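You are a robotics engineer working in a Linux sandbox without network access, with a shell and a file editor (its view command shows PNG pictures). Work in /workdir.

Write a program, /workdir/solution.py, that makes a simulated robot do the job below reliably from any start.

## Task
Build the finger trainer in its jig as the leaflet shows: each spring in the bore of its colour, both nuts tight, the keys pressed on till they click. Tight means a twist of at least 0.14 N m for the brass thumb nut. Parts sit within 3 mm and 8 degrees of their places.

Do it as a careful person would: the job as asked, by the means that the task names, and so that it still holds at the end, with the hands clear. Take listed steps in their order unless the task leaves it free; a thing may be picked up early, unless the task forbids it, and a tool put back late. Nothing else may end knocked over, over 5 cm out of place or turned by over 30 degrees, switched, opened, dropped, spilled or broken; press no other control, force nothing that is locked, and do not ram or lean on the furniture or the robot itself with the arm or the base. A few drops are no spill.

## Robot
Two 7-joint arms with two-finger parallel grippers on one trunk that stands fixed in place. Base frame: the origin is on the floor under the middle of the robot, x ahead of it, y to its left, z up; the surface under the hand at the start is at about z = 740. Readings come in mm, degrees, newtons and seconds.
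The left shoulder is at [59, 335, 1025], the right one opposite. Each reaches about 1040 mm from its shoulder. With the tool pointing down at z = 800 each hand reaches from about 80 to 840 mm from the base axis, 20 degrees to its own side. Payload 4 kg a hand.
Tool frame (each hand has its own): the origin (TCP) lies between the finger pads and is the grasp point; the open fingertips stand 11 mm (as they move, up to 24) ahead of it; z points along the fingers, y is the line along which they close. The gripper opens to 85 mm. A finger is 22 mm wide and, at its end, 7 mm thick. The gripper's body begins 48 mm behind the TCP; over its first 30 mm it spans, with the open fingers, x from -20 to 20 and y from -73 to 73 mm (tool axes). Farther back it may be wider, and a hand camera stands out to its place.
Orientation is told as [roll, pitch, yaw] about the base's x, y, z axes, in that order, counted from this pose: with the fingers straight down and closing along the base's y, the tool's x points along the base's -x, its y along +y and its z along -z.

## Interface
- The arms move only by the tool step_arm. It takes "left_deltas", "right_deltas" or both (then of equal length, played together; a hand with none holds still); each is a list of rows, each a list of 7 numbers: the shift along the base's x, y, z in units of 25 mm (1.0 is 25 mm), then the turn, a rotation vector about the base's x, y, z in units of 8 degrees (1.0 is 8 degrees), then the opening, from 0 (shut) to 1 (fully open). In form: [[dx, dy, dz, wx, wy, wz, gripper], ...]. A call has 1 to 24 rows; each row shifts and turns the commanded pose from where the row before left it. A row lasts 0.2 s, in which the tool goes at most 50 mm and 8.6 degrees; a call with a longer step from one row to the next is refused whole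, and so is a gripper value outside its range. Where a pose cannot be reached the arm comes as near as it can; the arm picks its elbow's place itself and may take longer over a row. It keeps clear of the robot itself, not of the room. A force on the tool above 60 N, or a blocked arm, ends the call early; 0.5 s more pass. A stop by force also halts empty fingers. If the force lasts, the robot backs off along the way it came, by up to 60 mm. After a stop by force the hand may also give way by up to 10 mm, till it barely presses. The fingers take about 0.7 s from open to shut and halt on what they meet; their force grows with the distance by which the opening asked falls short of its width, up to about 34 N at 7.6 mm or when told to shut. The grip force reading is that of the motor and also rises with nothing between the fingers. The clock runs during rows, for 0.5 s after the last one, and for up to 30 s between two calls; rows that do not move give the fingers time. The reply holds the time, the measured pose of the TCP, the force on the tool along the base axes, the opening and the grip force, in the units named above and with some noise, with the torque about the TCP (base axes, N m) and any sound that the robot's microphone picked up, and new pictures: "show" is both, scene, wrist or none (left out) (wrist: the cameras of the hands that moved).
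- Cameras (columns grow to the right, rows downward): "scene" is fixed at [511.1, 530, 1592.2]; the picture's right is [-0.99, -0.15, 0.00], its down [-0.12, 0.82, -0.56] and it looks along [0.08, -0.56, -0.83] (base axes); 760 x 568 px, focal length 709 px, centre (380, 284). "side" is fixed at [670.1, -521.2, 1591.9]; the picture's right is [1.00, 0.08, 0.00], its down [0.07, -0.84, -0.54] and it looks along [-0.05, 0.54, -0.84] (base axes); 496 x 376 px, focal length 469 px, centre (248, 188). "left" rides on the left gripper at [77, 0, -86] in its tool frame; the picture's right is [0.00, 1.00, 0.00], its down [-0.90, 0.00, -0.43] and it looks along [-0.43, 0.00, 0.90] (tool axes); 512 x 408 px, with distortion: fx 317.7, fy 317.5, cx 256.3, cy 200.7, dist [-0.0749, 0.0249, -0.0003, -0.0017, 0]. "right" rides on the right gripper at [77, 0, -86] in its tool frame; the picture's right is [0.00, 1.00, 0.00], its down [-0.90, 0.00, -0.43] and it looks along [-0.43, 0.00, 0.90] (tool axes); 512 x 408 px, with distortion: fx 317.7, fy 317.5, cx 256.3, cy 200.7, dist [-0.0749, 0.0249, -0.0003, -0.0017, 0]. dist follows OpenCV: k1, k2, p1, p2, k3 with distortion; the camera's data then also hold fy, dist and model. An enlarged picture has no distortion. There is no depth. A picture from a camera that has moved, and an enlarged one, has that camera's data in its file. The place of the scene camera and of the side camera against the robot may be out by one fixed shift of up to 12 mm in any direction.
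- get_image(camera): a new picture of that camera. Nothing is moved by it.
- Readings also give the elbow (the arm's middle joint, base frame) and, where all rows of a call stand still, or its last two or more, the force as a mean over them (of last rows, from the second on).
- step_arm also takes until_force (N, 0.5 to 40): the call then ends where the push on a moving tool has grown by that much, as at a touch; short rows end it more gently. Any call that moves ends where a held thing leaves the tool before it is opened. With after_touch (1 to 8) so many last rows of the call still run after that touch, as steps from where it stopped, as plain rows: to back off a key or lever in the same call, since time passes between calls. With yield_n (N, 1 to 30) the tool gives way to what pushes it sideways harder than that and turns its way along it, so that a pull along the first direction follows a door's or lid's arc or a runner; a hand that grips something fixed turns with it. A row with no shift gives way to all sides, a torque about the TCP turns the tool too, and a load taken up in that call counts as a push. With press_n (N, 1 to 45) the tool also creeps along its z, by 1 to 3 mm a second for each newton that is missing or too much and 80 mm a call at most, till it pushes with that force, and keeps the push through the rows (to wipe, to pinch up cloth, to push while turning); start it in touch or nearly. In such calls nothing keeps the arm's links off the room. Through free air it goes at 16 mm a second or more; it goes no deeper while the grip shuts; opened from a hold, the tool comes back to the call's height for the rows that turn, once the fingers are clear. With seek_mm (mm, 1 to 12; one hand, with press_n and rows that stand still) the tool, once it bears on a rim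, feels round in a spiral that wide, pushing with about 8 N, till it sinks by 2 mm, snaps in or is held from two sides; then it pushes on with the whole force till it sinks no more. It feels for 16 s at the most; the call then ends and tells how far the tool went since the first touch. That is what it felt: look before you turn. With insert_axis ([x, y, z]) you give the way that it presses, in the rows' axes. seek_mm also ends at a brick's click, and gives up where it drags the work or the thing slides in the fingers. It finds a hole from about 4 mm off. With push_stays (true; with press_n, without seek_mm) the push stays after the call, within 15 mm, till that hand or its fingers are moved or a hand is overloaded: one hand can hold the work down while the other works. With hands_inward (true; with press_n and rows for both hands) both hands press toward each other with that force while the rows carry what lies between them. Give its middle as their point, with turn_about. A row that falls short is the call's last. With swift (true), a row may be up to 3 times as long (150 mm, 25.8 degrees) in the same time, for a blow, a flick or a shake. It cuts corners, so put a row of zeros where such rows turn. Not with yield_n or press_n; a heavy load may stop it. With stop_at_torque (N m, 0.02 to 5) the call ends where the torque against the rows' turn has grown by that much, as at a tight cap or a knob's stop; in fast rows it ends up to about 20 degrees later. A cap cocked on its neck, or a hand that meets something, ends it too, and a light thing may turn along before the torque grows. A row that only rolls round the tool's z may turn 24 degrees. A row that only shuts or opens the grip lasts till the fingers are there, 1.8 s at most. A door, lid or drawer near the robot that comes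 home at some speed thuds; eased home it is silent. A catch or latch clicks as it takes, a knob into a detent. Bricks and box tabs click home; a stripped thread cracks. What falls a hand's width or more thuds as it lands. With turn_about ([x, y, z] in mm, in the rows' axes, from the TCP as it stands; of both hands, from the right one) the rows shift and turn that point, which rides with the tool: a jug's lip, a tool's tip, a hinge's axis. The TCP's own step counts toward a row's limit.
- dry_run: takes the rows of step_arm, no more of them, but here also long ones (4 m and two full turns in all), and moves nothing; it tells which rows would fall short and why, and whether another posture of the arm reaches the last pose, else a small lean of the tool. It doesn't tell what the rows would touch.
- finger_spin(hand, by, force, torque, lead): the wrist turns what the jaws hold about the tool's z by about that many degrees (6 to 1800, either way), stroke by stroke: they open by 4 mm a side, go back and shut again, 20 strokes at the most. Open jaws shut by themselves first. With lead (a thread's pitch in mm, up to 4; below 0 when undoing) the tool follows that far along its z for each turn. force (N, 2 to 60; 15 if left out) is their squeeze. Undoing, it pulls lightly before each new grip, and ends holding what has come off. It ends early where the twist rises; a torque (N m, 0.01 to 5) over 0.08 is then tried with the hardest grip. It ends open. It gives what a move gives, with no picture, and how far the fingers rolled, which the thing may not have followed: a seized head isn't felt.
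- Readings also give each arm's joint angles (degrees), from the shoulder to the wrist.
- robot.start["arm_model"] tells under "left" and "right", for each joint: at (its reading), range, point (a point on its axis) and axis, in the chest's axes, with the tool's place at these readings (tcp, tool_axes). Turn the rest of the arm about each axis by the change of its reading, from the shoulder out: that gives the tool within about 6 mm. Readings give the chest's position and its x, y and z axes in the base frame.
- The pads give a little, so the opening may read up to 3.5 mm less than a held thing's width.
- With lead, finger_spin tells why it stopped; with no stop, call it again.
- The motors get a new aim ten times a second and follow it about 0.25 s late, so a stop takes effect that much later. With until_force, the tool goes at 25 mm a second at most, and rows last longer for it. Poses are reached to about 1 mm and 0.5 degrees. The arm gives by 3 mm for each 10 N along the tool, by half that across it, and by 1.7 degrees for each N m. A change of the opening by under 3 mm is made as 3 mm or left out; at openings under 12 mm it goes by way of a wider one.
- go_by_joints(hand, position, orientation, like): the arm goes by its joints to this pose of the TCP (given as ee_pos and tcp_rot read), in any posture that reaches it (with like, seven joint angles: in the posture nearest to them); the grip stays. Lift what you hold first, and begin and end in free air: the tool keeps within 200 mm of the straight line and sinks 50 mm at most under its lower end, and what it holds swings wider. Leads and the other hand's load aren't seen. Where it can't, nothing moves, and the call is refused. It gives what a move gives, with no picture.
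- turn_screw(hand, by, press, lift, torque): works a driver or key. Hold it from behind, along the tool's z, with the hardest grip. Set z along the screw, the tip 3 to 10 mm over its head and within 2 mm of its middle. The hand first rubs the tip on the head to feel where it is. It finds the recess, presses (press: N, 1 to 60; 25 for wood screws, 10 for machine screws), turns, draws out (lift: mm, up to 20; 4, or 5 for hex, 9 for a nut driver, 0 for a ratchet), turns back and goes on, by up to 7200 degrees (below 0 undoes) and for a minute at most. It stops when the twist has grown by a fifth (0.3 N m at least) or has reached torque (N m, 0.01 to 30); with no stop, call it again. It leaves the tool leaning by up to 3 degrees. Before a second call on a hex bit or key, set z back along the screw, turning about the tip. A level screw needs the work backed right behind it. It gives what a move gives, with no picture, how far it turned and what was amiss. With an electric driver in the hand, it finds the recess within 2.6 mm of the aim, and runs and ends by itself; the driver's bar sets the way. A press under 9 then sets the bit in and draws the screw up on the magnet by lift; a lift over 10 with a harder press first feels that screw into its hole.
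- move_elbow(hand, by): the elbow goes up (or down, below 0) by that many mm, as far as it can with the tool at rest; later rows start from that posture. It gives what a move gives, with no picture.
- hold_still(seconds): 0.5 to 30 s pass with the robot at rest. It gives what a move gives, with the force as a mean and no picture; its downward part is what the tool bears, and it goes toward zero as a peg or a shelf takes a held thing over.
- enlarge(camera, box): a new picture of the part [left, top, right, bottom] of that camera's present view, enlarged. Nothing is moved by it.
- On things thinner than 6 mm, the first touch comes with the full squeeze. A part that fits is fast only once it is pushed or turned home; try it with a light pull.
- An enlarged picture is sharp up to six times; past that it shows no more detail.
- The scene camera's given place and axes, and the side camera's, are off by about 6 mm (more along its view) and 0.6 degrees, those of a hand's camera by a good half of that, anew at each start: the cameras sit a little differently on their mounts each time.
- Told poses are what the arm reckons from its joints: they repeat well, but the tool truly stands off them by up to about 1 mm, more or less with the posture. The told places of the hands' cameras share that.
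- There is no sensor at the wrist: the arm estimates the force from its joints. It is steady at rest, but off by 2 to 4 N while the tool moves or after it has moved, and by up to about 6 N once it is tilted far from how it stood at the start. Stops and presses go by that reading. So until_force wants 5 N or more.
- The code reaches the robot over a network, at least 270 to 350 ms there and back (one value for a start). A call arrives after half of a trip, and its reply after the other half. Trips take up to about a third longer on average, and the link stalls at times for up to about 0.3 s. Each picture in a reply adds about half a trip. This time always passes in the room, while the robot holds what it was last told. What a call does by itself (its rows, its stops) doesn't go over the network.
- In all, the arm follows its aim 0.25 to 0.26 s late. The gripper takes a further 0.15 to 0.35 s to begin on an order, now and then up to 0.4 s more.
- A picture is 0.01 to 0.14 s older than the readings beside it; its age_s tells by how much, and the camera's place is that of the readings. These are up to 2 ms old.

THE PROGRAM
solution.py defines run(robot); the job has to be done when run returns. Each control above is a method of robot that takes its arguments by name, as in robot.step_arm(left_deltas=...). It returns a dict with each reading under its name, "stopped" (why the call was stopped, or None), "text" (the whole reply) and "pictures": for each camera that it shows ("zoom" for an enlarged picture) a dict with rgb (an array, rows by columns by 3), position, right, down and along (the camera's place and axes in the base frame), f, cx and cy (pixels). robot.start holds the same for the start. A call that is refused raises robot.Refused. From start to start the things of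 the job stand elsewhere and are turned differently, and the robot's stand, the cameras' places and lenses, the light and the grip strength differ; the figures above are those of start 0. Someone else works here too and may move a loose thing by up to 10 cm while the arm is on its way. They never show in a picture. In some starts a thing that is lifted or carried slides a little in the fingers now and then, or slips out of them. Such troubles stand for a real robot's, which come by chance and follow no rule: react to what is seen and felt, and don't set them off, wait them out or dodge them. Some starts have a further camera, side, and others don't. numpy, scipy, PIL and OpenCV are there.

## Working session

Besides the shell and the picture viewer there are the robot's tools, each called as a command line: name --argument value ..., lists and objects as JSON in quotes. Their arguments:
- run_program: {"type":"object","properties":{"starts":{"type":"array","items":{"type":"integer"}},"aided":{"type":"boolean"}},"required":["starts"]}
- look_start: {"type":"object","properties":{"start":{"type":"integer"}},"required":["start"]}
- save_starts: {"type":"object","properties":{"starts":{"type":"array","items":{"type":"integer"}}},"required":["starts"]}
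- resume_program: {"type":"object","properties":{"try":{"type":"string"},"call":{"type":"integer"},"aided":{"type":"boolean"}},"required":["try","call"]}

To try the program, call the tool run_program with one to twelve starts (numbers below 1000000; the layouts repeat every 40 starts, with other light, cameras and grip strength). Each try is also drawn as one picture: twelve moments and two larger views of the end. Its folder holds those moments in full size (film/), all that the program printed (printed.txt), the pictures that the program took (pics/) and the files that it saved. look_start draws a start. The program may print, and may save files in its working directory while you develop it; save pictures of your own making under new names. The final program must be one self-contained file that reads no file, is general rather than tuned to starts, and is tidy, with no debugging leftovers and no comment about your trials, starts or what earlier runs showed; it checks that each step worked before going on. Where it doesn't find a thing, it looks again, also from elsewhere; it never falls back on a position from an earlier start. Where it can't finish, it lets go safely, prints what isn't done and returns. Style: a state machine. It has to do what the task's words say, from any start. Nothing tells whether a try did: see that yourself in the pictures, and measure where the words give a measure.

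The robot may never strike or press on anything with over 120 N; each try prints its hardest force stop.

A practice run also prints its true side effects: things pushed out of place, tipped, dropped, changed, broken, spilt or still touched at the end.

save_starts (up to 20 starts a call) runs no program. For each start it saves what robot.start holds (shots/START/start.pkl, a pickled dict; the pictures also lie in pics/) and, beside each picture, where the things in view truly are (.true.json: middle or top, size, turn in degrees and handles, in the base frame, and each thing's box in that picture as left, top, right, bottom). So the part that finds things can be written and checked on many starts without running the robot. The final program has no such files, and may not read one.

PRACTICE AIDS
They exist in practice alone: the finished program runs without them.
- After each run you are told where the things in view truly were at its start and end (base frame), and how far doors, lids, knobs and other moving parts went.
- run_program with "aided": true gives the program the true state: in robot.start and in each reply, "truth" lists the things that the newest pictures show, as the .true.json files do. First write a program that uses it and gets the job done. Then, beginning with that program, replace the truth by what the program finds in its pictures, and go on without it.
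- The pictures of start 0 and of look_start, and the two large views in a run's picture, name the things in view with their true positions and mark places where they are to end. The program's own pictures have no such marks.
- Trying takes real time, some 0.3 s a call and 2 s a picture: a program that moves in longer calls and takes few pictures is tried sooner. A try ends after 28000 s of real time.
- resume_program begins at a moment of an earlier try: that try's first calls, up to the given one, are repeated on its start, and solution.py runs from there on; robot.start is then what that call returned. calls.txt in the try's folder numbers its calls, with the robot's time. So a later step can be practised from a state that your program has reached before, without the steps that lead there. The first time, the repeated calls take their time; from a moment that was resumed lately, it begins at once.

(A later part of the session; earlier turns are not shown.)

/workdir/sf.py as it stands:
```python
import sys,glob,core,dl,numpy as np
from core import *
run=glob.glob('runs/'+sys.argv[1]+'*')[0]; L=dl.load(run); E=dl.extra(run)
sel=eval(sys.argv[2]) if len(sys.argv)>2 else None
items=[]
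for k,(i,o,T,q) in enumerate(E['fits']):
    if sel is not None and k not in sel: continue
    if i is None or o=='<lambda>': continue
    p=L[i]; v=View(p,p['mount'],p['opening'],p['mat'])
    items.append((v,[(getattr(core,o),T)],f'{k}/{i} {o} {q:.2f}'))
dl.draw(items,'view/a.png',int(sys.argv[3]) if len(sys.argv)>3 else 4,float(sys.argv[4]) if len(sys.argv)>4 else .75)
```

```bash
cd /workdir && cut -c1-230 runs/016_start0/trace.txt | grep -v TRUTH | head -150
```

```text
NEXT_STEP [put a plunger on the yellow spring] call 194 t=292
FIND [put on the guide plate] call 194 t=292
  #195 295.7 l  12x [-222.4  291.2   50.1]  -> [479.7, 340.1, 949.4] [0.0, 17.7, 89.8] F[-1.4, -2.2, 1.7] w17.7  
  #196 299.1 r  12x [255.9 222.5 -26.1]  -> [736.4, -117.1, 923.8] [-0.1, 18.1, -90.0] F[0.5, -1.2, -1.6] w21.7  
    fit0 pic1 plate_outline [797.82 -33.77 752.51] yaw 101.0 lean [ 0. -0.] q0.76
    fit1 pic1 plate_outline [797.79 -33.79 752.63] yaw 101.0 lean [ 0. -0.] q0.75 marks 1.00
    fit2 pic1 plate_outline [800.56 -32.41 740.31] yaw 101.3 lean [-0. -0.] q0.24
    fit3 pic1 plate_outline [800.67 -33.04 740.33] yaw 101.3 lean [-0. -0.] q0.26 marks 1.00
    plan right [-78.98 -28.    15.  ] flip 0 stretch 706 cpu 1.4
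PICK [put on the guide plate] call 198 t=299
  #199 303.9 r  9x [  58.8   72.8 -118.2]  -> [795.3, -44.7, 806.1] [16.8, 27.1, -71.2] F[1.4, -0.8, -1.7] w36.9  
    fit4 pic2 plate_outline [797.37 -34.45 753.02] yaw -79.0 lean [ 0. -0.] q0.70
    fit5 pic2 plate_outline [797.36 -34.44 753.09] yaw -79.0 lean [ 0. -0.] q0.70 marks 0.80
  #201 307.2 r  8x [ -0.5  -0.6 -31.6] {'until_force': 8} -> [794.5, -45.0, 773.9] [16.7, 27.1, -71.2] F[0.8, -0.4, 0.2] w36.9  
  #202 308.9 r  1x [0. 0. 0.]  -> [794.8, -45.3, 774.3] [16.8, 27.1, -71.2] F[-0.1, 0.0, 0.5] w24.9  
  #203 310.3 r  3x [ 0.  0. 32.]  -> [793.8, -45.1, 806.5] [16.7, 27.0, -71.2] F[0.3, -0.5, -0.3] w24.9  
AIM [put on the guide plate] call 203 t=310
  #204 312.5 r  6x [-51.5 -15.3  92.4]  -> [743.1, -60.4, 898.3] [17.0, 27.1, -82.3] F[-0.9, 1.2, -1.6] w24.9  
    fit6 pic3 plate_outline [748.4  -50.21 877.37] yaw -90.1 lean [-0.2  0.8] q0.54
    fit7 pic3 plate_outline [748.06 -50.2  877.6 ] yaw -90.5 lean [-0.2  1.1] q0.46
    hold change [-0.41  0.34  0.11] [ 0.1  -0.82 -0.19]
    fit8 pic4 filled_frame_outline [701.07   0.21 749.77] yaw -90.0 lean [ 0. -0.] q0.34
AIM [put on the guide plate] call 206 t=312
  #207 315.2 r  2x [19.6  0.1  0.1]  -> [762.5, -60.0, 898.4] [16.9, 27.8, -82.2] F[0.9, -1.1, -1.5] w24.9  
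    fit9 pic5 plate_outline [767.94 -50.19 877.41] yaw -89.9 lean [-0.1 -0.7] q0.54
    fit10 pic5 plate_outline [767.99 -50.   877.39] yaw -90.0 lean [-0.1 -0.3] q0.54
    hold change [-0.25 -0.07  0.29] [-0.01  0.39  0.02]
    fit11 pic6 filled_frame_outline [701.15   0.18 749.9 ] yaw -90.1 lean [ 0. -0.] q0.39
AIM [put on the guide plate] call 209 t=315
  #210 318.7 r  5x [-135.2    0.1    0.5]  -> [626.8, -60.6, 899.0] [16.7, 27.3, -82.4] F[-1.0, -0.7, -0.7] w24.9  
    fit12 pic7 plate_outline [632.55 -50.83 878.12] yaw -90.1 lean [ 0.1 -0. ] q0.58
    fit13 pic7 plate_outline [632.54 -50.83 878.17] yaw -90.1 lean [0.1 0. ] q0.58
    hold change [ 0.14 -0.02 -0.29] [ 0.01  0.25 -0.01]
    fit14 pic8 filled_frame_outline [702.07   0.02 749.82] yaw -90.1 lean [ 0. -0.] q0.60
INSERT [put on the guide plate] call 212 t=319
  #213 321.6 r  3x [ 69.5  50.4 -25. ]  -> [697.4, -9.4, 874.1] [16.8, 27.4, -82.5] F[0.7, -1.2, -1.3] w24.9  
  #214 323.1 r  3x [ -0.1  -0.1 -22. ]  -> [696.1, -10.0, 851.7] [16.8, 27.4, -82.4] F[1.0, -0.6, -0.3] w24.9  
  #215 324.1 r  1x [0.5 0.1 0.3]  -> [697.6, -10.0, 852.3] [16.9, 27.4, -82.4] F[1.0, -0.6, -0.9] w24.9  
  #216 325.2 r  1x [-0.6  0.1 -0.1]  -> [697.5, -10.1, 852.3] [16.9, 27.4, -82.4] F[0.9, -0.6, -1.0] w24.9  
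  #217 326.2 r  1x [-0.5  0.2 -0.1]  -> [696.5, -10.0, 852.1] [16.9, 27.4, -82.4] F[0.7, -1.4, -0.8] w24.9  
  #218 329.0 r  10x [  0.    0.  -29.9] {'until_force': 7} -> [696.5, -9.5, 825.0] [17.1, 27.3, -82.3] F[-1.9, -1.5, 2.8] w24.9  
    held at [-0.32 -0.15 53.85]
RELEASE [put on the guide plate] call 218 t=329
  #219 330.5 r  1x [0. 0. 0.]  -> [696.6, -9.5, 822.3] [17.1, 27.3, -82.3] F[0.9, -1.2, -0.7] w34.4  
  #220 333.1 r  9x [ 46.7 -49.9  76.9]  -> [742.5, -59.6, 899.7] [16.5, 27.3, -82.5] F[-0.2, -0.2, -0.1] w34.4  
CHECK [put on the guide plate] call 220 t=333
    fit15 pic9 plate_edge_outline [702.     1.12 802.74] yaw -90.2 lean [ 0. -0.] q0.61 marks 0.90
NEXT_STEP [put on the guide plate] call 221 t=333
FIND [put on the nut at the square end] call 221 t=333
SEARCH [put on the nut at the square end] call 221 t=333
  #222 335.4 r  5x [-52.6 -57.   64.8]  -> [689.3, -116.4, 964.6] [0.2, 18.0, -90.4] F[0.5, -1.0, -0.3] w34.4  
FIND [put on the nut at the square end] call 223 t=335
SEARCH [put on the nut at the square end] call 223 t=335
  #224 338.2 r  7x [   0.3 -170.    -0.1]  -> [690.5, -286.5, 964.0] [0.1, 18.0, -90.3] F[-1.6, -1.3, -1.1] w34.4  
FIND [put on the nut at the square end] call 225 t=338
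  #226 340.3 r  4x [ 53.  -21.6 -39.9]  -> [743.9, -307.2, 924.1] [0.0, 17.9, -89.8] F[-0.8, -1.1, -2.4] w34.4  
    fit16 pic13 nut_outline [ 769.62 -229.47  740.17] yaw 0.0 lean [0. 0.] q0.91 marks 1.00
    plan right [-105.  -24.   -0.] flip 0 stretch 676 cpu 0.2
PICK [put on the nut at the square end] call 228 t=340
  #229 343.6 r  7x [  23.9   70.9 -117. ]  -> [767.1, -236.6, 807.3] [-0.2, 24.1, -105.1] F[-0.4, -1.3, -1.2] w31.2  
    fit17 pic14 nut_outline [ 769.6  -229.95  740.19] yaw -105.0 lean [0. 0.] q0.96 marks 1.00
  #231 346.6 r  8x [  0.   -0.6 -32. ] {'until_force': 8} -> [767.5, -237.7, 775.5] [-0.3, 24.1, -105.1] F[0.7, 0.1, -0.6] w31.2  
  #232 348.0 r  1x [0. 0. 0.]  -> [767.7, -237.6, 775.7] [-0.2, 24.1, -105.1] F[0.8, 0.2, -0.6] w17.7  
  #233 349.4 r  3x [ 0.  0. 32.]  -> [767.4, -237.8, 807.3] [-0.2, 24.0, -105.1] F[-0.6, -1.1, -1.4] w17.7  
AIM [put on the nut at the square end] call 233 t=349
  #234 353.0 r  13x [-66.2 287.2  97.8]  -> [700.3, 49.6, 905.1] [-0.2, 24.0, -90.5] F[-0.4, -0.9, -0.8] w17.7  
    fit18 pic15 nut_outline [700.65  57.5  871.04] yaw -90.4 lean [-0.  -1.3] q0.85
    hold change [ 0.34  0.02 -0.72] [-0.02  1.29 -0.01]
    fit19 pic16 stud_outline [701.08  66.13 749.64] yaw -90.2 lean [-0. -0.] q0.82
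INSERT [put on the nut at the square end] call 236 t=353
  #237 355.2 r  2x [ -0.1   9.1 -35.6]  -> [701.3, 58.7, 870.6] [-0.1, 22.8, -90.1] F[0.6, -0.7, -0.2] w17.7  
  #238 356.5 r  2x [ -0.1  -0.  -12.2]  -> [700.6, 58.8, 857.5] [-0.2, 22.8, -90.1] F[0.3, -1.2, 0.2] w17.7  
  #239 357.5 r  1x [ 0.3 -0.1  0. ]  -> [700.6, 58.9, 857.4] [-0.2, 22.8, -90.1] F[-0.2, -0.7, 1.4] w17.7  
  #240 358.6 r  1x [ 0.3 -0.2  0.1]  -> [701.2, 58.8, 857.6] [-0.2, 22.8, -90.1] F[1.3, -0.5, -0.2] w17.7  
  #241 360.5 r  5x [  0.    0.  -10.8]  -> [701.3, 58.8, 849.3] [-0.2, 23.0, -90.1] F[-0.2, -2.0, 4.1] w17.7  
    held at [-0.23  0.35 64.8 ]
RELEASE [put on the nut at the square end] call 241 t=360
  #242 362.2 r  1x [0. 0. 0.]  -> [701.2, 58.9, 849.2] [-0.2, 23.0, -90.1] F[0.0, -0.4, 0.4] w28.9  
  #243 364.1 r  5x [-0.4 -8.2 55.3]  -> [701.0, 49.7, 902.5] [0.0, 22.6, -90.6] F[1.2, -0.8, -1.0] w28.9  
CHECK [put on the nut at the square end] call 243 t=364
    fit20 pic17 nut_top_outline [700.85  66.54 813.98] yaw -90.2 lean [-0. -0.] q0.84 marks 1.00
NEXT_STEP [put on the nut at the square end] call 244 t=364
FIND [put on the nut at the round end] call 244 t=364
  #245 368.2 r  14x [  33.5 -418.6   21.8]  -> [734.1, -368.8, 924.1] [-0.1, 18.3, -89.9] F[-0.2, -0.7, -1.2] w28.9  
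    fit21 pic19 nut_outline [ 739.78 -287.14  740.17] yaw 0.0 lean [-0. -0.] q0.93 marks 1.00
    plan right [-90. -18.   0.] flip 0 stretch 684 cpu 0.1
PICK [put on the nut at the round end] call 247 t=368
  #248 371.5 r  7x [   5.3   76.1 -117.1]  -> [739.5, -292.6, 806.6] [-0.2, 17.9, -89.9] F[0.7, -0.9, -0.4] w31.5  
    fit22 pic20 nut_outline [ 739.53 -287.95  740.21] yaw -90.0 lean [-0. -0.] q0.98 marks 0.67
  #250 374.4 r  8x [ -0.2  -0.8 -31.8] {'until_force': 8} -> [739.7, -292.6, 774.8] [-0.2, 17.9, -89.8] F[-0.3, 0.0, 0.3] w31.5  
  #251 375.8 r  1x [0. 0. 0.]  -> [740.1, -292.7, 775.7] [-0.1, 17.8, -89.8] F[-0.9, -0.9, 0.3] w17.7  
  #252 377.3 r  3x [ 0.  0. 32.]  -> [739.7, -292.7, 806.8] [-0.2, 17.8, -89.8] F[0.4, -2.1, -2.0] w17.7  
AIM [put on the nut at the round end] call 252 t=377
  #253 380.3 r  11x [-38.8 213.7  98. ]  -> [701.2, -79.1, 905.1] [-0.2, 17.9, -89.8] F[-0.7, -0.3, -0.8] w17.7  
    fit23 pic21 nut_outline [701.48 -73.55 870.55] yaw -90.0 lean [ 0.1 -0.2] q0.93
    hold change [ 0.61 -0.03 -0.21] [0.07 0.1  0.02]
    fit24 pic22 stud_outline [700.97 -65.02 749.63] yaw -90.2 lean [-0. -0.] q0.68
INSERT [put on the nut at the round end] call 255 t=380
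  #256 382.5 r  2x [ -0.    9.  -35.4]  -> [701.5, -70.3, 870.3] [0.1, 17.9, -90.2] F[-0.2, -2.5, -0.7] w17.7  
  #257 383.8 r  2x [ -0.1   0.  -12.1]  -> [701.6, -70.0, 857.9] [0.1, 17.9, -90.2] F[-0.1, -1.1, -2.3] w17.7  
  #258 384.8 r  1x [-0.6 -0.2 -0.1]  -> [700.5, -70.2, 858.0] [0.1, 17.9, -90.2] F[0.4, -2.1, -2.3] w17.7  
  #259 386.6 r  5x [  0.   0. -11.]  -> [700.3, -70.9, 849.2] [0.0, 17.9, -90.2] F[-1.0, -1.3, 2.7] w17.7  
    held at [ 0.52 -0.51 64.48]
RELEASE [put on the nut at the round end] call 259 t=387
  #260 387.8 r  1x [0. 0. 0.]  -> [700.2, -70.8, 846.9] [0.0, 17.8, -90.2] F[-1.7, -0.3, -0.9] w28.9  
  #261 389.6 r  5x [ 0.7 -7.5 57.8]  -> [701.0, -77.6, 905.2] [-0.2, 17.3, -89.7] F[0.9, -0.7, -1.0] w28.9  
CHECK [put on the nut at the round end] call 261 t=390
    fit25 pic23 nut_top_outline [700.42 -65.42 813.96] yaw -90.2 lean [-0. -0.] q0.92 marks 1.00
NEXT_STEP [put on the nut at the round end] call 262 t=390
TIGHTEN [tighten the nut at the square end] call 262 t=390
  #263 393.5 r  12x [-221.1 -261.9   45.1]  -> [480.1, -340.1, 950.2] [0.1, 18.1, -89.7] F[1.4, -1.2, -0.1] w28.9  
  #264 396.3 l  10x [ 219.9 -204.9  -17.4]  -> [699.6, 134.6, 932.3] [-0.1, 18.0, 90.0] F[-1.5, -1.0, 0.3] w17.7  
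  #266 398.6 l  5x [-110.     0.1   -0. ]  -> [589.1, 135.1, 932.0] [-0.2, 18.0, 90.0] F[-0.6, -1.8, 0.1] w17.7  
    fit26 pic24 nut_top_outline [700.74  65.91 810.73] yaw -90.2 lean [-0. -0.] q0.97
    fit28 pic24 nut_top_outline [700.81  66.2  813.91] yaw -90.2 lean [ 0. -0.] q1.00
  #268 401.3 l  6x [111.  -69.  -57.5]  -> [699.9, 65.0, 874.6] [0.3, -0.3, 89.9] F[-1.5, -2.4, 0.4] w28.3  
  #269 402.5 l  2x [  0.1   0.2 -10. ]  -> [700.4, 66.0, 864.7] [0.2, -0.3, 89.9] F[-1.1, -1.8, 2.1] w28.3  
  #270 404.1 l  4x [  0.  -0. -15.] {'until_force': 8} -> [700.5, 66.0, 849.2] [0.1, 0.3, 89.9] F[-1.4, -3.0, 1.9] w28.3  
  #271 405.4 l  2x [-0.  -0.   0.1]  -> [700.3, 65.9, 849.3] [0.1, 0.3, 89.9] F[-1.5, -3.0, 2.1] w28.3  
  #272 466.7 l finger_spin  {'by': 1440, 'lead': 0.8, 'force': 15, 'torque': 0.2} -> [699.5, 66.4, 847.6] [0.3, 0.8, -10.0] F[0.2, -1.7, 0.6] w27.6  fingers rolled: 820.0 | strokes: 6
  #273 537.9 l finger_spin  {'by': 1440, 'lead': 0.8, 'force': 15, 'torque': 0.2} -> [700.1, 65.2, 847.5] [0.1, -0.2, -10.7] F[-0.9, -1.1, 1.2] w27.6  fingers rolled: 900.0 | strokes: 6
  #274 589.4 l finger_spin  {'by': 1440, 'lead': 0.8, 'force': 15, 'torque': 0.2} -> [700.6, 65.7, 847.0] [0.0, -0.8, 121.7] F[0.2, -2.6, 0.0] w27.6 the twist at the wrist rose to the torque asked for fingers rolled: 439.0 | strok
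  #275 601.8 l finger_spin  {'by': 30, 'lead': 0.8, 'force': 30, 'torque': 0.30000000000000004} -> [700.9, 65.8, 846.5] [0.1, -0.8, 112.0] F[0.1, -2.6, -0.1] w26.8 the twist at the wrist rose to the torque asked for fingers rolled
  #276 603.2 l  3x [ 0.  0. 30.]  -> [701.0, 65.7, 876.7] [0.1, -0.8, 112.0] F[0.1, -0.7, 0.9] w26.8  
TIGHTEN [tighten the nut at the square end] call 276 t=603
  #277 605.6 l  8x [-1.5 69.2 55.6]  -> [699.6, 135.1, 932.2] [0.2, 18.0, 90.1] F[-0.2, -2.6, -0.3] w26.8  
  #279 607.9 l  5x [-110.    -0.1    0. ]  -> [589.6, 134.7, 932.0] [0.0, 17.9, 90.1] F[0.4, -1.0, 0.7] w26.8  
    fit29 pic26 nut_top_outline [701.33  66.39 810.6 ] yaw -90.2 lean [-0. -0.] q1.00
    fit31 pic26 nut_top_outline [701.33  65.69 809.43] yaw -90.2 lean [ 0. -0.] q0.64
NEXT_STEP [tighten the nut at the square end] call 280 t=608
TIGHTEN [tighten the nut at the round end] call 280 t=608
  #281 611.0 l  8x [-109.9  204.8   17.5]  -> [479.6, 339.7, 949.9] [0.0, 18.0, 90.1] F[-0.8, -2.1, 0.4] w26.8  
  #282 614.0 r  10x [221.3 201.5 -25.9]  -> [701.6, -138.2, 923.6] [0.1, 18.1, -90.1] F[-0.1, -1.2, 0.2] w28.9  
  #284 616.4 r  5x [-110.1   -0.1    0.2]  -> [591.4, -138.1, 923.8] [0.2, 18.1, -90.1] F[0.0, -1.9, -0.6] w28.9  
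    fit32 pic28 nut_top_outline [701.12 -65.02 810.71] yaw -90.2 lean [-0. -0.] q0.84
    fit34 pic28 nut_top_outline [701.25 -65.48 815.19] yaw -90.2 lean [ 0. -0.] q1.00
  #286 619.1 r  6x [109.8  73.1 -47.8]  -> [701.1, -65.4, 875.1] [0.0, 0.1, -90.0] F[0.9, -2.2, 1.6] w28.9  
  #287 620.4 r  2x [-0.   0.  -9.7]  -> [701.5, -65.1, 866.0] [0.0, 0.2, -90.0] F[-1.0, -1.6, -0.2] w28.9  
  #288 621.4 r  1x [-0.3 -0.2  0.3]  -> [701.5, -65.0, 866.1] [0.0, 0.2, -90.0] F[-1.2, -1.6, -0.4] w28.9  
  #289 622.4 r  1x [-0.3 -0.2  0.2]  -> [700.8, -65.2, 866.0] [0.0, 0.2, -90.0] F[-0.6, -1.6, 0.3] w28.9  
  #290 624.1 r  4x [  0.4   0.2 -15.2] {'until_force': 8} -> [701.6, -65.0, 851.0] [-0.1, 0.2, -90.0] F[-0.6, -1.5, 1.3] w28.9  
  #291 625.3 r  2x [-0.1 -0.1  0.1]  -> [701.7, -64.7, 851.6] [0.0, 0.2, -90.0] F[-0.6, -1.5, 1.1] w28.9  
  #292 626.4 r  1x [-0.4 -0.5 -0.2]  -> [700.9, -66.2, 851.6] [0.0, 0.2, -90.0] F[-0.4, -1.3, 0.7] w28.9  
  #293 627.4 r  1x [ 0.1  0.6 -0.2]  -> [700.5, -64.9, 850.5] [0.0, 0.2, -90.0] F[-0.3, -0.5, -0.7] w28.9  
  #294 628.5 r  1x [ 0.4 -0.3  0.6]  -> [700.6, -65.0, 851.6] [0.0, 0.2, -90.0] F[-0.1, -1.8, -0.3] w28.9  
  #295 692.2 r finger_spin  {'by': 1440, 'lead': 0.8, 'force': 15, 'torque': 0.2} -> [701.0, -65.5, 849.0] [0.5, 0.3, 39.7] F[-0.4, -1.2, 0.5] w27.6  fingers rolled: 950.0 | strokes: 6
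  #296 764.0 r finger_spin  {'by': 1440, 'lead': 0.8, 'force': 15, 'torque': 0.2} -> [700.4, -64.7, 847.1] [0.4, -0.1, 39.1] F[0.9, 0.6, 0.9] w27.6  fingers rolled: 900.0 | strokes: 6
  #297 803.1 r finger_spin  {'by': 1440, 'lead': 0.8, 'force': 15, 'torque': 0.2} -> [700.2, -66.6, 846.6] [-0.5, -0.5, 122.1] F[-0.6, -3.6, 1.2] w27.6 the twist at the wrist rose to the torque asked for fingers rolled: 310.0 | st
  #298 815.8 r finger_spin  {'by': 30, 'lead': 0.8, 'force': 30, 'torque': 0.30000000000000004} -> [698.9, -66.1, 847.6] [-0.6, -0.5, 112.5] F[-1.5, 0.7, 1.0] w27.6 the twist at the wrist rose to the torque asked for fingers rolle
  #299 817.2 r  3x [ 0.  0. 30.]  -> [698.6, -66.1, 877.3] [-0.7, -0.5, 112.4] F[0.1, -0.5, 0.5] w27.6  
```

```bash
cd /workdir && cut -c1-230 runs/016_start0/trace.txt | grep -v TRUTH | sed -n '151,275p'; echo ...; tail -32 runs/016_start0/trace.txt | cut -c1-200
```

```text
TIGHTEN [tighten the nut at the round end] call 299 t=817
  #300 822.9 r  24x [  2.5 -72.3  46.8]  -> [701.3, -138.0, 925.7] [0.4, 18.0, -89.7] F[0.4, -0.8, 0.3] w27.6  
  #301 823.9 r  1x [0. 0. 0.]  -> [701.3, -137.7, 925.2] [0.2, 17.9, -89.9] F[0.6, -0.7, -0.1] w27.6  
  #303 826.2 r  5x [-110.    -0.3   -0.6]  -> [591.0, -138.2, 924.7] [0.1, 17.9, -89.9] F[1.0, -1.9, 0.0] w27.6  
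    fit35 pic30 nut_top_outline [700.02 -66.24 810.58] yaw -90.2 lean [-0. -0.] q1.00
    fit37 pic30 nut_top_outline [700.04 -66.39 810.69] yaw -90.2 lean [ 0. -0.] q1.00
  #305 828.9 r  6x [108.7  72.2 -52.5]  -> [699.9, -65.3, 871.8] [-0.1, -0.1, -90.1] F[-0.6, -0.2, -1.4] w27.6  
  #306 830.1 r  2x [ -0.   -0.2 -10. ]  -> [700.2, -66.3, 862.5] [-0.1, 0.0, -90.1] F[-0.7, 1.3, -0.8] w27.6  
  #307 831.8 r  4x [ -0.1   0.  -15.1] {'until_force': 8} -> [700.0, -66.1, 846.5] [-0.1, -0.1, -90.1] F[0.0, -1.4, 0.1] w27.6  
  #308 833.0 r  2x [-0.  -0.   0.1]  -> [700.0, -65.7, 846.9] [-0.1, 0.0, -90.1] F[0.1, -1.4, 0.4] w27.6  
  #309 834.0 r  1x [-0.1 -0.3 -0. ]  -> [699.9, -65.7, 846.7] [-0.1, 0.0, -90.1] F[0.1, -1.3, 0.1] w27.6  
  #310 835.0 r  1x [ 0.  -0.3  0.1]  -> [700.2, -67.1, 846.6] [-0.1, 0.0, -90.1] F[-1.2, 0.3, 1.3] w27.6  
  #311 836.1 r  1x [-0.2  0.6  0.2]  -> [699.8, -65.6, 846.9] [-0.1, 0.0, -90.1] F[-1.1, 0.2, 0.4] w27.6  
  #312 848.2 r finger_spin  {'by': 1440, 'lead': 0.8, 'force': 15, 'torque': 0.2} -> [700.1, -65.1, 847.1] [-0.1, 0.0, -114.2] F[-0.5, -0.5, -0.1] w28.9 the twist at the wrist rose to the torque asked for fingers rolled: 21.0 | st
  #313 860.3 r finger_spin  {'by': 30, 'lead': 0.8, 'force': 30, 'torque': 0.30000000000000004} -> [700.0, -65.2, 847.1] [-0.1, -0.1, -117.5] F[-1.2, -1.4, 0.2] w27.2 the twist at the wrist rose to the torque asked for fingers rol
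  #314 861.9 r  3x [ 0.  0. 30.]  -> [699.7, -64.8, 877.1] [-0.1, 0.0, -117.4] F[-0.8, -0.7, 0.3] w27.2  
TIGHTEN [tighten the nut at the round end] call 314 t=862
  #315 864.4 r  8x [  1.4 -73.4  47.2]  -> [701.5, -138.2, 924.6] [-0.1, 18.1, -90.0] F[-0.6, 0.1, -0.7] w27.2  
  #317 866.7 r  5x [-110.1   -0.1   -0.1]  -> [590.9, -138.6, 924.4] [-0.1, 18.1, -90.1] F[0.0, -2.5, 0.5] w27.2  
    fit38 pic32 nut_top_outline [699.74 -66.11 810.59] yaw -90.2 lean [-0. -0.] q1.00
    fit40 pic32 nut_top_outline [699.76 -66.11 810.98] yaw -90.2 lean [ 0. -0.] q1.00
  #319 869.4 r  6x [108.5  72.6 -52.1]  -> [699.6, -65.3, 872.4] [0.2, 0.0, -90.1] F[-1.3, -1.4, -0.4] w27.2  
  #320 870.8 r  2x [  0.   -0.1 -10. ]  -> [699.3, -65.2, 862.2] [0.1, 0.0, -90.1] F[0.1, -0.6, 1.0] w27.2  
  #321 871.8 r  1x [ 0.2 -0.5 -0. ]  -> [699.4, -66.2, 861.7] [0.0, 0.0, -90.1] F[0.1, -0.3, -0.5] w27.2  
  #322 872.8 r  1x [0.1 0.2 0.3]  -> [699.6, -66.4, 862.1] [0.1, 0.0, -90.1] F[-0.2, -0.2, -0.5] w27.2  
  #323 873.9 r  1x [-0.   0.4  0.1]  -> [699.3, -65.1, 863.3] [0.1, 0.0, -90.1] F[-1.2, -1.9, -0.1] w27.2  
  #324 875.5 r  4x [ -0.   -0.3 -15.4] {'until_force': 8} -> [699.9, -66.1, 846.8] [0.0, 0.0, -90.1] F[-2.3, 0.0, 0.4] w27.2  
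  #325 876.7 r  2x [-0.1  0.   0.1]  -> [699.9, -65.8, 847.5] [0.1, 0.0, -90.1] F[-2.5, 0.1, 0.3] w27.2  
  #326 877.8 r  1x [-0.2 -0.1 -0.2]  -> [699.9, -65.8, 847.3] [0.1, 0.0, -90.1] F[-2.3, -0.1, 0.3] w27.2  
  #327 878.8 r  1x [-0.2 -0.1 -0.1]  -> [699.9, -65.8, 847.4] [0.1, 0.0, -90.1] F[-2.3, 0.0, 0.3] w27.2  
  #328 879.8 r  1x [-0.2 -0.1 -0.2]  -> [698.8, -66.1, 846.5] [0.1, 0.0, -90.1] F[0.4, -0.4, 1.7] w27.2  
  #329 892.8 r finger_spin  {'by': 1440, 'lead': 0.8, 'force': 15, 'torque': 0.2} -> [699.0, -65.5, 846.5] [0.1, 0.2, -114.8] F[-1.2, -0.7, -0.4] w28.9 the twist at the wrist rose to the torque asked for fingers rolled: 22.0 | str
  #330 905.3 r finger_spin  {'by': 30, 'lead': 0.8, 'force': 30, 'torque': 0.30000000000000004} -> [699.1, -65.8, 846.5] [0.1, 0.1, -117.7] F[-1.1, -2.8, 0.3] w26.8 the twist at the wrist rose to the torque asked for fingers rolle
  #331 906.7 r  3x [ 0.  0. 30.]  -> [698.8, -65.5, 876.4] [0.1, 0.1, -117.7] F[0.4, -2.0, -0.5] w26.8  
TIGHTEN [tighten the nut at the round end] call 331 t=907
  #332 909.1 r  8x [  2.3 -72.8  47.8]  -> [700.9, -138.6, 924.5] [0.1, 18.0, -90.1] F[-0.4, -1.2, 0.6] w26.8  
  #334 911.4 r  5x [-109.9    0.1   -0.1]  -> [591.0, -139.2, 924.3] [0.2, 18.0, -90.1] F[0.2, -1.5, -0.1] w26.8  
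    fit41 pic34 nut_top_outline [699.8  -65.4  810.59] yaw -90.2 lean [-0. -0.] q1.00
    fit43 pic34 nut_top_outline [699.77 -65.6  810.38] yaw -90.2 lean [ 0. -0.] q0.92
NEXT_STEP [tighten the nut at the round end] call 335 t=911
FIND [press on the key over the yellow spring] call 335 t=911
  #336 913.4 r  3x [  5.4 -47.8  -0. ]  -> [596.7, -187.0, 924.4] [0.1, 18.0, -90.1] F[0.7, -0.2, 0.9] w26.8  
    fit44 pic37 key_outline [ 597.13 -105.71  740.31] yaw -0.0 lean [0. 0.] q0.95 marks 1.00
    plan right [-90. -18.  -0.] flip 0 stretch 553 cpu 0.1
PICK [press on the key over the yellow spring] call 338 t=913
  #339 916.7 r  7x [   0.4   74.3 -124. ]  -> [597.1, -112.0, 800.3] [-0.1, 18.0, -90.1] F[0.0, -0.3, -0.1] w31.9  
    fit45 pic38 key_outline [ 597.21 -106.29  740.5 ] yaw -90.0 lean [0. 0.] q0.98 marks 1.00
  #341 919.6 r  8x [  0.1  -0.6 -31.8] {'until_force': 8} -> [597.3, -113.0, 769.6] [-0.1, 18.0, -90.1] F[-0.2, -1.5, -0.7] w31.9  
  #342 921.3 r  1x [0. 0. 0.]  -> [597.4, -113.0, 769.6] [-0.1, 18.0, -90.1] F[-0.1, -1.5, -0.7] w18.8  
  #343 922.8 r  3x [ 0.  0. 32.]  -> [596.8, -112.7, 801.4] [-0.1, 18.0, -90.1] F[0.8, -1.6, 0.7] w18.8  
AIM [press on the key over the yellow spring] call 343 t=923
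  #344 925.7 r  10x [104.  130.6 105.7]  -> [700.9, 18.5, 906.9] [-0.1, 18.1, -90.1] F[-0.6, -1.4, -0.3] w18.8  
    fit46 pic39 key_outline [700.82  24.92 878.03] yaw -90.1 lean [-0.1 -2. ] q0.95
    hold change [-0.05  0.04 -0.27] [-0.02  1.96 -0.01]
    fit47 pic40 plunger_top_outline [699.95  33.6  785.65] yaw -90.2 lean [-0. -0.] q0.96
INSERT [press on the key over the yellow spring] call 346 t=926
  #347 927.9 r  2x [ -1.3   9.9 -35. ]  -> [699.6, 27.6, 871.3] [-0.2, 15.9, -90.2] F[-1.0, -1.1, 0.0] w18.8  
  #348 929.1 r  2x [  0.    0.  -11.9]  -> [699.8, 27.8, 860.4] [-0.2, 15.9, -90.2] F[0.4, -2.2, -0.3] w18.8  
  #349 931.1 r  3x [ 0.   0.  -8.1] {'until_force': 7} -> [700.3, 28.1, 855.6] [-0.1, 16.1, -90.2] F[-0.2, -2.0, 1.5] w18.8 stopped in row 3 (right hand): the force on the tool changed by as much as was asked 
    held at [-0.37  0.52 76.87]
PRESS [press on the key over the yellow spring] call 349 t=931
  #350 932.3 r  2x [-0.4 -0.3 -4. ]  -> [699.8, 28.1, 855.4] [0.2, 16.2, -90.2] F[-0.4, -1.3, 4.9] w18.8  
  #351 933.5 r  2x [-0.1 -0.3 -4. ]  -> [700.0, 27.8, 854.3] [0.3, 16.4, -90.1] F[-0.1, -1.3, 7.6] w18.8  
  #352 934.7 r  2x [-0.3 -0.1 -4. ]  -> [699.9, 27.7, 850.4] [0.3, 16.4, -90.1] F[-0.3, -2.2, 6.1] w18.8  heard: snap
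  #353 935.8 r  1x [ 0.  0. -2.]  -> [700.1, 28.1, 850.0] [0.4, 16.4, -90.1] F[-1.2, -1.2, 8.8] w18.8  
  #354 937.0 r  2x [0.2 0.3 8.4]  -> [699.4, 27.5, 849.9] [0.0, 16.1, -90.2] F[0.0, -1.8, 1.4] w18.8  
    held at [ 0.23 -0.32 71.17]
RELEASE [press on the key over the yellow spring] call 354 t=937
  #355 938.4 r  1x [0. 0. 0.]  -> [699.3, 27.5, 849.9] [0.0, 16.1, -90.2] F[-1.2, -2.3, 0.8] w28.9  
  #356 940.3 r  5x [ 0.2 -7.8 56.8]  -> [699.4, 19.5, 907.6] [-0.4, 16.0, -90.3] F[0.3, -0.4, -0.9] w28.9  
CHECK [press on the key over the yellow spring] call 356 t=940
    fit48 pic41 key_outline [699.83  33.47 820.29] yaw -90.2 lean [-0. -0.] q1.00 marks 1.00
NEXT_STEP [press on the key over the yellow spring] call 357 t=940
FIND [press on the key over the red spring] call 357 t=940
  #358 943.4 r  9x [ -33.4 -263.1   17.3]  -> [665.4, -243.3, 924.5] [0.0, 17.9, -90.3] F[0.6, -1.4, 0.0] w28.9  
    fit49 pic43 key_outline [ 665.43 -161.44  740.32] yaw -0.0 lean [-0.  0.] q0.98 marks 1.00
    plan right [-90. -18.   0.] flip 0 stretch 611 cpu 0.1
PICK [press on the key over the red spring] call 360 t=943
  #361 946.7 r  7x [  -0.8   75.4 -124. ]  -> [664.8, -168.6, 800.1] [-0.2, 18.0, -90.2] F[-1.2, -0.1, -0.1] w31.5  
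    fit50 pic44 key_outline [ 665.24 -162.1   740.48] yaw -90.0 lean [-0.  0.] q1.00 marks 1.00
  #363 949.7 r  8x [ -0.1  -0.5 -31.8] {'until_force': 8} -> [665.1, -169.3, 768.5] [-0.2, 18.0, -90.2] F[-0.3, -0.7, -0.1] w31.5  
  #364 951.3 r  1x [0. 0. 0.]  -> [665.1, -169.2, 769.0] [-0.2, 18.0, -90.2] F[-0.5, -0.3, 0.2] w18.8  
  #365 952.8 r  3x [ 0.  0. 32.]  -> [665.3, -168.8, 801.7] [-0.1, 18.0, -90.2] F[1.0, -1.7, 0.0] w18.8  
AIM [press on the key over the red spring] call 365 t=953
  #366 955.8 r  10x [ 35.9 164.2 105.3]  -> [701.0, -4.6, 906.1] [-0.1, 18.0, -90.2] F[-1.0, -0.8, 0.0] w18.8  
    fit51 pic45 key_outline [701.06   2.69 878.16] yaw -90.0 lean [-0.1 -1.6] q0.95
    hold change [ 0.17 -0.01 -0.33] [-0.04  1.51 -0.02]
    fit52 pic46 plunger_top_outline [699.59  11.63 785.65] yaw -90.2 lean [-0. -0.] q1.00
INSERT [press on the key over the red spring] call 368 t=956
  #369 958.0 r  2x [ -1.5   9.7 -35.2]  -> [699.5, 5.5, 870.7] [-0.4, 16.7, -90.3] F[-0.4, -0.4, 0.9] w18.8  
  #370 959.2 r  2x [ -0.   -0.1 -11.9]  -> [698.9, 4.4, 859.2] [-0.3, 16.7, -90.3] F[-1.4, -0.7, 0.9] w18.8  
  #371 960.3 r  1x [ 0.4  0.4 -0.2]  -> [699.7, 4.9, 858.9] [-0.4, 16.7, -90.3] F[-0.4, -1.2, -1.0] w18.8  
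  #372 961.7 r  3x [ 0.   0.  -7.4] {'until_force': 7} -> [700.5, 5.5, 855.3] [-0.2, 16.9, -90.3] F[0.6, -1.8, 5.0] w18.8  
  #373 974.4 r  2x [0. 0. 0.] {'press_n': 6, 'seek_mm': 3} -> [702.1, 5.7, 850.7] [-0.3, 16.5, -90.5] F[-1.4, 0.3, 1.4] w18.8 stopped in row 2 (right hand): it sank and bears again, or is held from two sides the right tool went si
  #374 975.6 r  2x [-2.6 -0.7  0. ]  -> [700.7, 5.7, 851.1] [-0.2, 16.5, -90.5] F[-0.2, -1.4, 1.0] w18.8  
    held at [-0.68  1.25 73.12]
PRESS [press on the key over the red spring] call 374 t=976
  #375 976.9 r  2x [-0.9 -0.5 -4. ]  -> [699.9, 5.7, 850.6] [0.1, 16.7, -90.4] F[0.3, -2.0, 4.2] w18.8  
  #376 978.3 r  2x [-0.4 -0.5 -4. ]  -> [700.5, 5.4, 849.9] [0.2, 16.8, -90.4] F[0.5, -0.9, 7.8] w18.8  
  #377 979.5 r  2x [-0.8 -0.3 -4. ]  -> [700.2, 5.5, 849.4] [0.3, 17.0, -90.4] F[-0.9, -1.7, 11.3] w18.8  
  #378 980.7 r  2x [-0.7 -0.5 -4. ]  -> [700.2, 5.8, 849.4] [0.6, 17.1, -90.3] F[-0.3, -1.1, 15.0] w18.8  
  #379 981.9 r  2x [-0.7 -0.7 -4. ]  -> [700.4, 5.5, 849.3] [0.8, 17.4, -90.3] F[-0.5, -0.3, 19.4] w18.8  
  #380 983.2 r  2x [-0.9 -0.6 -4. ]  -> [700.4, 5.5, 849.2] [1.0, 17.5, -90.2] F[-1.1, -1.5, 23.5] w18.8  
  #381 984.4 r  2x [-1.  -0.6 -4. ]  -> [700.4, 5.3, 849.1] [1.3, 17.8, -90.2] F[-1.1, -0.4, 28.3] w18.8  
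  #382 985.6 r  2x [-1.1 -0.6 -4. ]  -> [699.4, 4.1, 839.2] [1.2, 17.5, -90.2] F[0.2, -0.8, 20.1] w18.8  
  #383 986.8 r  2x [-0.4  0.4 -4. ]  -> [699.0, 4.3, 836.3] [1.2, 17.6, -90.2] F[-0.1, -1.7, 23.7] w18.8  
  #384 988.0 r  2x [-0.1  0.2 -4. ]  -> [699.9, 4.7, 836.0] [1.3, 17.6, -90.2] F[-1.2, -1.5, 26.8] w18.8  
  #385 989.2 r  2x [-0.7 -0.1 -4. ]  -> [699.6, 4.7, 835.8] [1.5, 17.7, -90.2] F[-0.6, -2.6, 30.6] w18.8  
  #386 990.5 r  2x [-0.6 -0.1 -4. ]  -> [699.7, 4.8, 835.8] [1.5, 17.8, -90.1] F[-2.4, -3.7, 35.6] w18.8  
  #387 991.7 r  2x [-0.6 -0.2 -4. ]  -> [699.4, 4.8, 835.7] [1.6, 17.8, -90.2] F[-2.4, -3.6, 40.3] w18.8  
  #388 993.4 r  2x [-0.5 -0.2 -4. ]  -> [700.0, 4.5, 836.2] [1.5, 17.8, -90.1] F[-0.7, -3.1, 3.4] w18.8 stopped in row 2 (right hand): the arm was blocked (hand on something outside) stops so far: 1
  #389 994.5 r  1x [ 0.  0. -2.]  -> [700.1, 4.6, 836.2] [1.7, 17.8, -90.1] F[-0.7, -2.4, 5.1] w18.8  stops so far: 1
  #390 995.6 r  1x [-0.5  0.5  2.2]  -> [700.1, 5.1, 836.1] [-0.2, 16.7, -90.7] F[-1.4, -0.9, 2.9] w18.8  stops so far: 1
    held at [-0.18  0.68 58.14]
RELEASE [press on the key over the red spring] call 390 t=996
  #391 997.0 r  1x [0. 0. 0.]  -> [699.7, 5.4, 834.9] [-0.2, 16.7, -90.7] F[0.3, 0.1, -0.2] w28.9  stops so far: 1
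  #392 999.1 r  6x [-0.3 -8.1 70.2]  -> [699.2, -2.8, 905.0] [0.1, 16.2, -90.1] F[0.4, -1.0, 0.3] w28.9  stops so far: 1
CHECK [press on the key over the red spring] call 392 t=999
    fit53 pic47 key_outline [700.2   11.71 820.26] yaw -90.2 lean [-0. -0.] q0.77 marks 1.00
NEXT_STEP [press on the key over the red spring] call 393 t=999
FIND [press on the key over the green spring] call 393 t=999
  #394 1002.2 r  9x [  47.5 -239.1   18.5]  -> [746.0, -242.7, 923.1] [-0.1, 17.9, -90.0] F[0.9, -0.8, -0.3] w28.9  stops so far: 1
    fit54 pic49 key_outline [ 788.39 -160.63  740.32] yaw -0.0 lean [0. 0.] q0.95 marks 1.00
    plan right [-105.  -18.   -0.] flip 0 stretch 707 cpu 0.1
PICK [press on the key over the green spring] call 396 t=1002
...
  #431 1051.7 r  2x [-0.4 -0.4 -4. ]  -> [700.1, -38.0, 853.7] [0.1, 16.8, -90.3] F[-0.6, -1.2, 8.1] w18.8  stops so far: 1
  #432 1053.0 r  2x [-0.4 -0.4 -4. ]  -> [699.5, -38.7, 849.5] [0.1, 16.9, -90.2] F[0.9, 0.0, 9.0] w18.8  heard: snap | stops so far: 1
  #433 1054.0 r  1x [ 0.  0. -2.]  -> [699.9, -38.6, 849.4] [0.1, 16.9, -90.2] F[0.8, -0.7, 9.6] w18.8  stops so far: 1
  #434 1055.0 r  1x [0.3 0.3 4.1]  -> [700.2, -38.2, 849.6] [-0.1, 16.6, -89.8] F[0.1, -1.8, 4.9] w18.8  stops so far: 1
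    held at [-0.24  0.55 71.48]
RELEASE [press on the key over the blue spring] call 434 t=1055
  #435 1056.9 r  1x [0. 0. 0.]  -> [700.3, -38.2, 849.5] [-0.1, 16.6, -89.8] F[0.6, -1.7, -0.4] w28.9  stops so far: 1
  #436 1058.8 r  5x [-0.4 -8.1 56.6]  -> [698.2, -47.0, 902.1] [-0.4, 16.1, -90.0] F[-0.7, -0.7, -1.3] w28.9  stops so far: 1
CHECK [press on the key over the blue spring] call 436 t=1059
    fit63 pic59 key_outline [700.08 -32.17 820.35] yaw -90.2 lean [-0. -0.] q1.00 marks 1.00
    TRUTH [([700.0, 34.0, 827.0], -119.0, 1), ([700.0, -32.0, 827.0], -97.0, 0), ([700.0, 12.0, 827.0], -91.0, 0), ([700.0, -10.0, 827.0], -102.0, 2)]
NEXT_STEP [press on the key over the blue spring] call 437 t=1059
INSPECT [] call 437 t=1059
  #438 1060.5 r  2x [  3.3 -25.4  22.2]  -> [701.6, -72.8, 924.2] [-0.1, 18.0, -90.2] F[0.1, 0.0, 0.3] w28.9  stops so far: 1
  #440 1062.8 r  5x [-110.1    0.2    0. ]  -> [591.7, -72.8, 923.5] [0.2, 17.9, -89.7] F[0.7, -2.2, -0.6] w28.9  stops so far: 1
    fit64 pic60 plate_edge_outline [700.16  -2.69 802.56] yaw -90.6 lean [-0. -0.] q0.54
    fit66 pic60 plate_edge_outline [700.25  -0.74 799.43] yaw -90.6 lean [-0. -0.] q0.58
    fit67 pic60 nut_top_outline [700.5   69.18 805.48] yaw -90.6 lean [-0. -0.] q0.92
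    fit69 pic60 nut_top_outline [700.55  66.81 810.67] yaw -90.6 lean [-0. -0.] q0.83
    fit70 pic60 nut_top_outline [700.17 -66.4  805.45] yaw -90.6 lean [-0. -0.] q0.92
    fit72 pic60 nut_top_outline [700.12 -65.47 810.58] yaw -90.6 lean [ 0. -0.] q0.83
    fit73 pic60 key_outline [700.08  35.28 816.96] yaw -90.6 lean [-0. -0.] q0.41
    fit75 pic60 key_outline [700.15  34.05 822.83] yaw -90.6 lean [-0. -0.] q0.83
    fit76 pic60 key_outline [700.47  12.9  816.93] yaw -90.6 lean [-0. -0.] q0.48
    fit78 pic60 key_outline [700.25  11.89 822.52] yaw -90.6 lean [ 0. -0.] q0.72
    fit79 pic60 key_outline [699.86  -9.79 816.94] yaw -90.6 lean [-0. -0.] q0.61
    fit81 pic60 key_outline [699.9   -9.89 822.53] yaw -90.6 lean [-0. -0.] q0.68
    fit82 pic60 key_outline [700.05 -32.18 816.94] yaw -90.6 lean [-0. -0.] q0.50
    fit84 pic60 key_outline [700.32 -31.94 822.11] yaw -90.6 lean [-0. -0.] q0.69
GIVE_UP [tighten the nut at the square end] call 441 t=1063
FINISH [tighten the nut at the square end] call 441 t=1063
  #442 1066.4 r  10x [-111.7 -267.2   26.1]  -> [480.0, -339.9, 950.2] [0.0, 18.4, -89.9] F[-1.5, 0.0, -0.2] w28.9  stops so far: 1
```

```bash
cd /workdir && python3 sf.py 016_start0 "[6,8,11,12,14,15,29,32,35,66,67,76]" 4 0.9
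```

```text
(no output)
```

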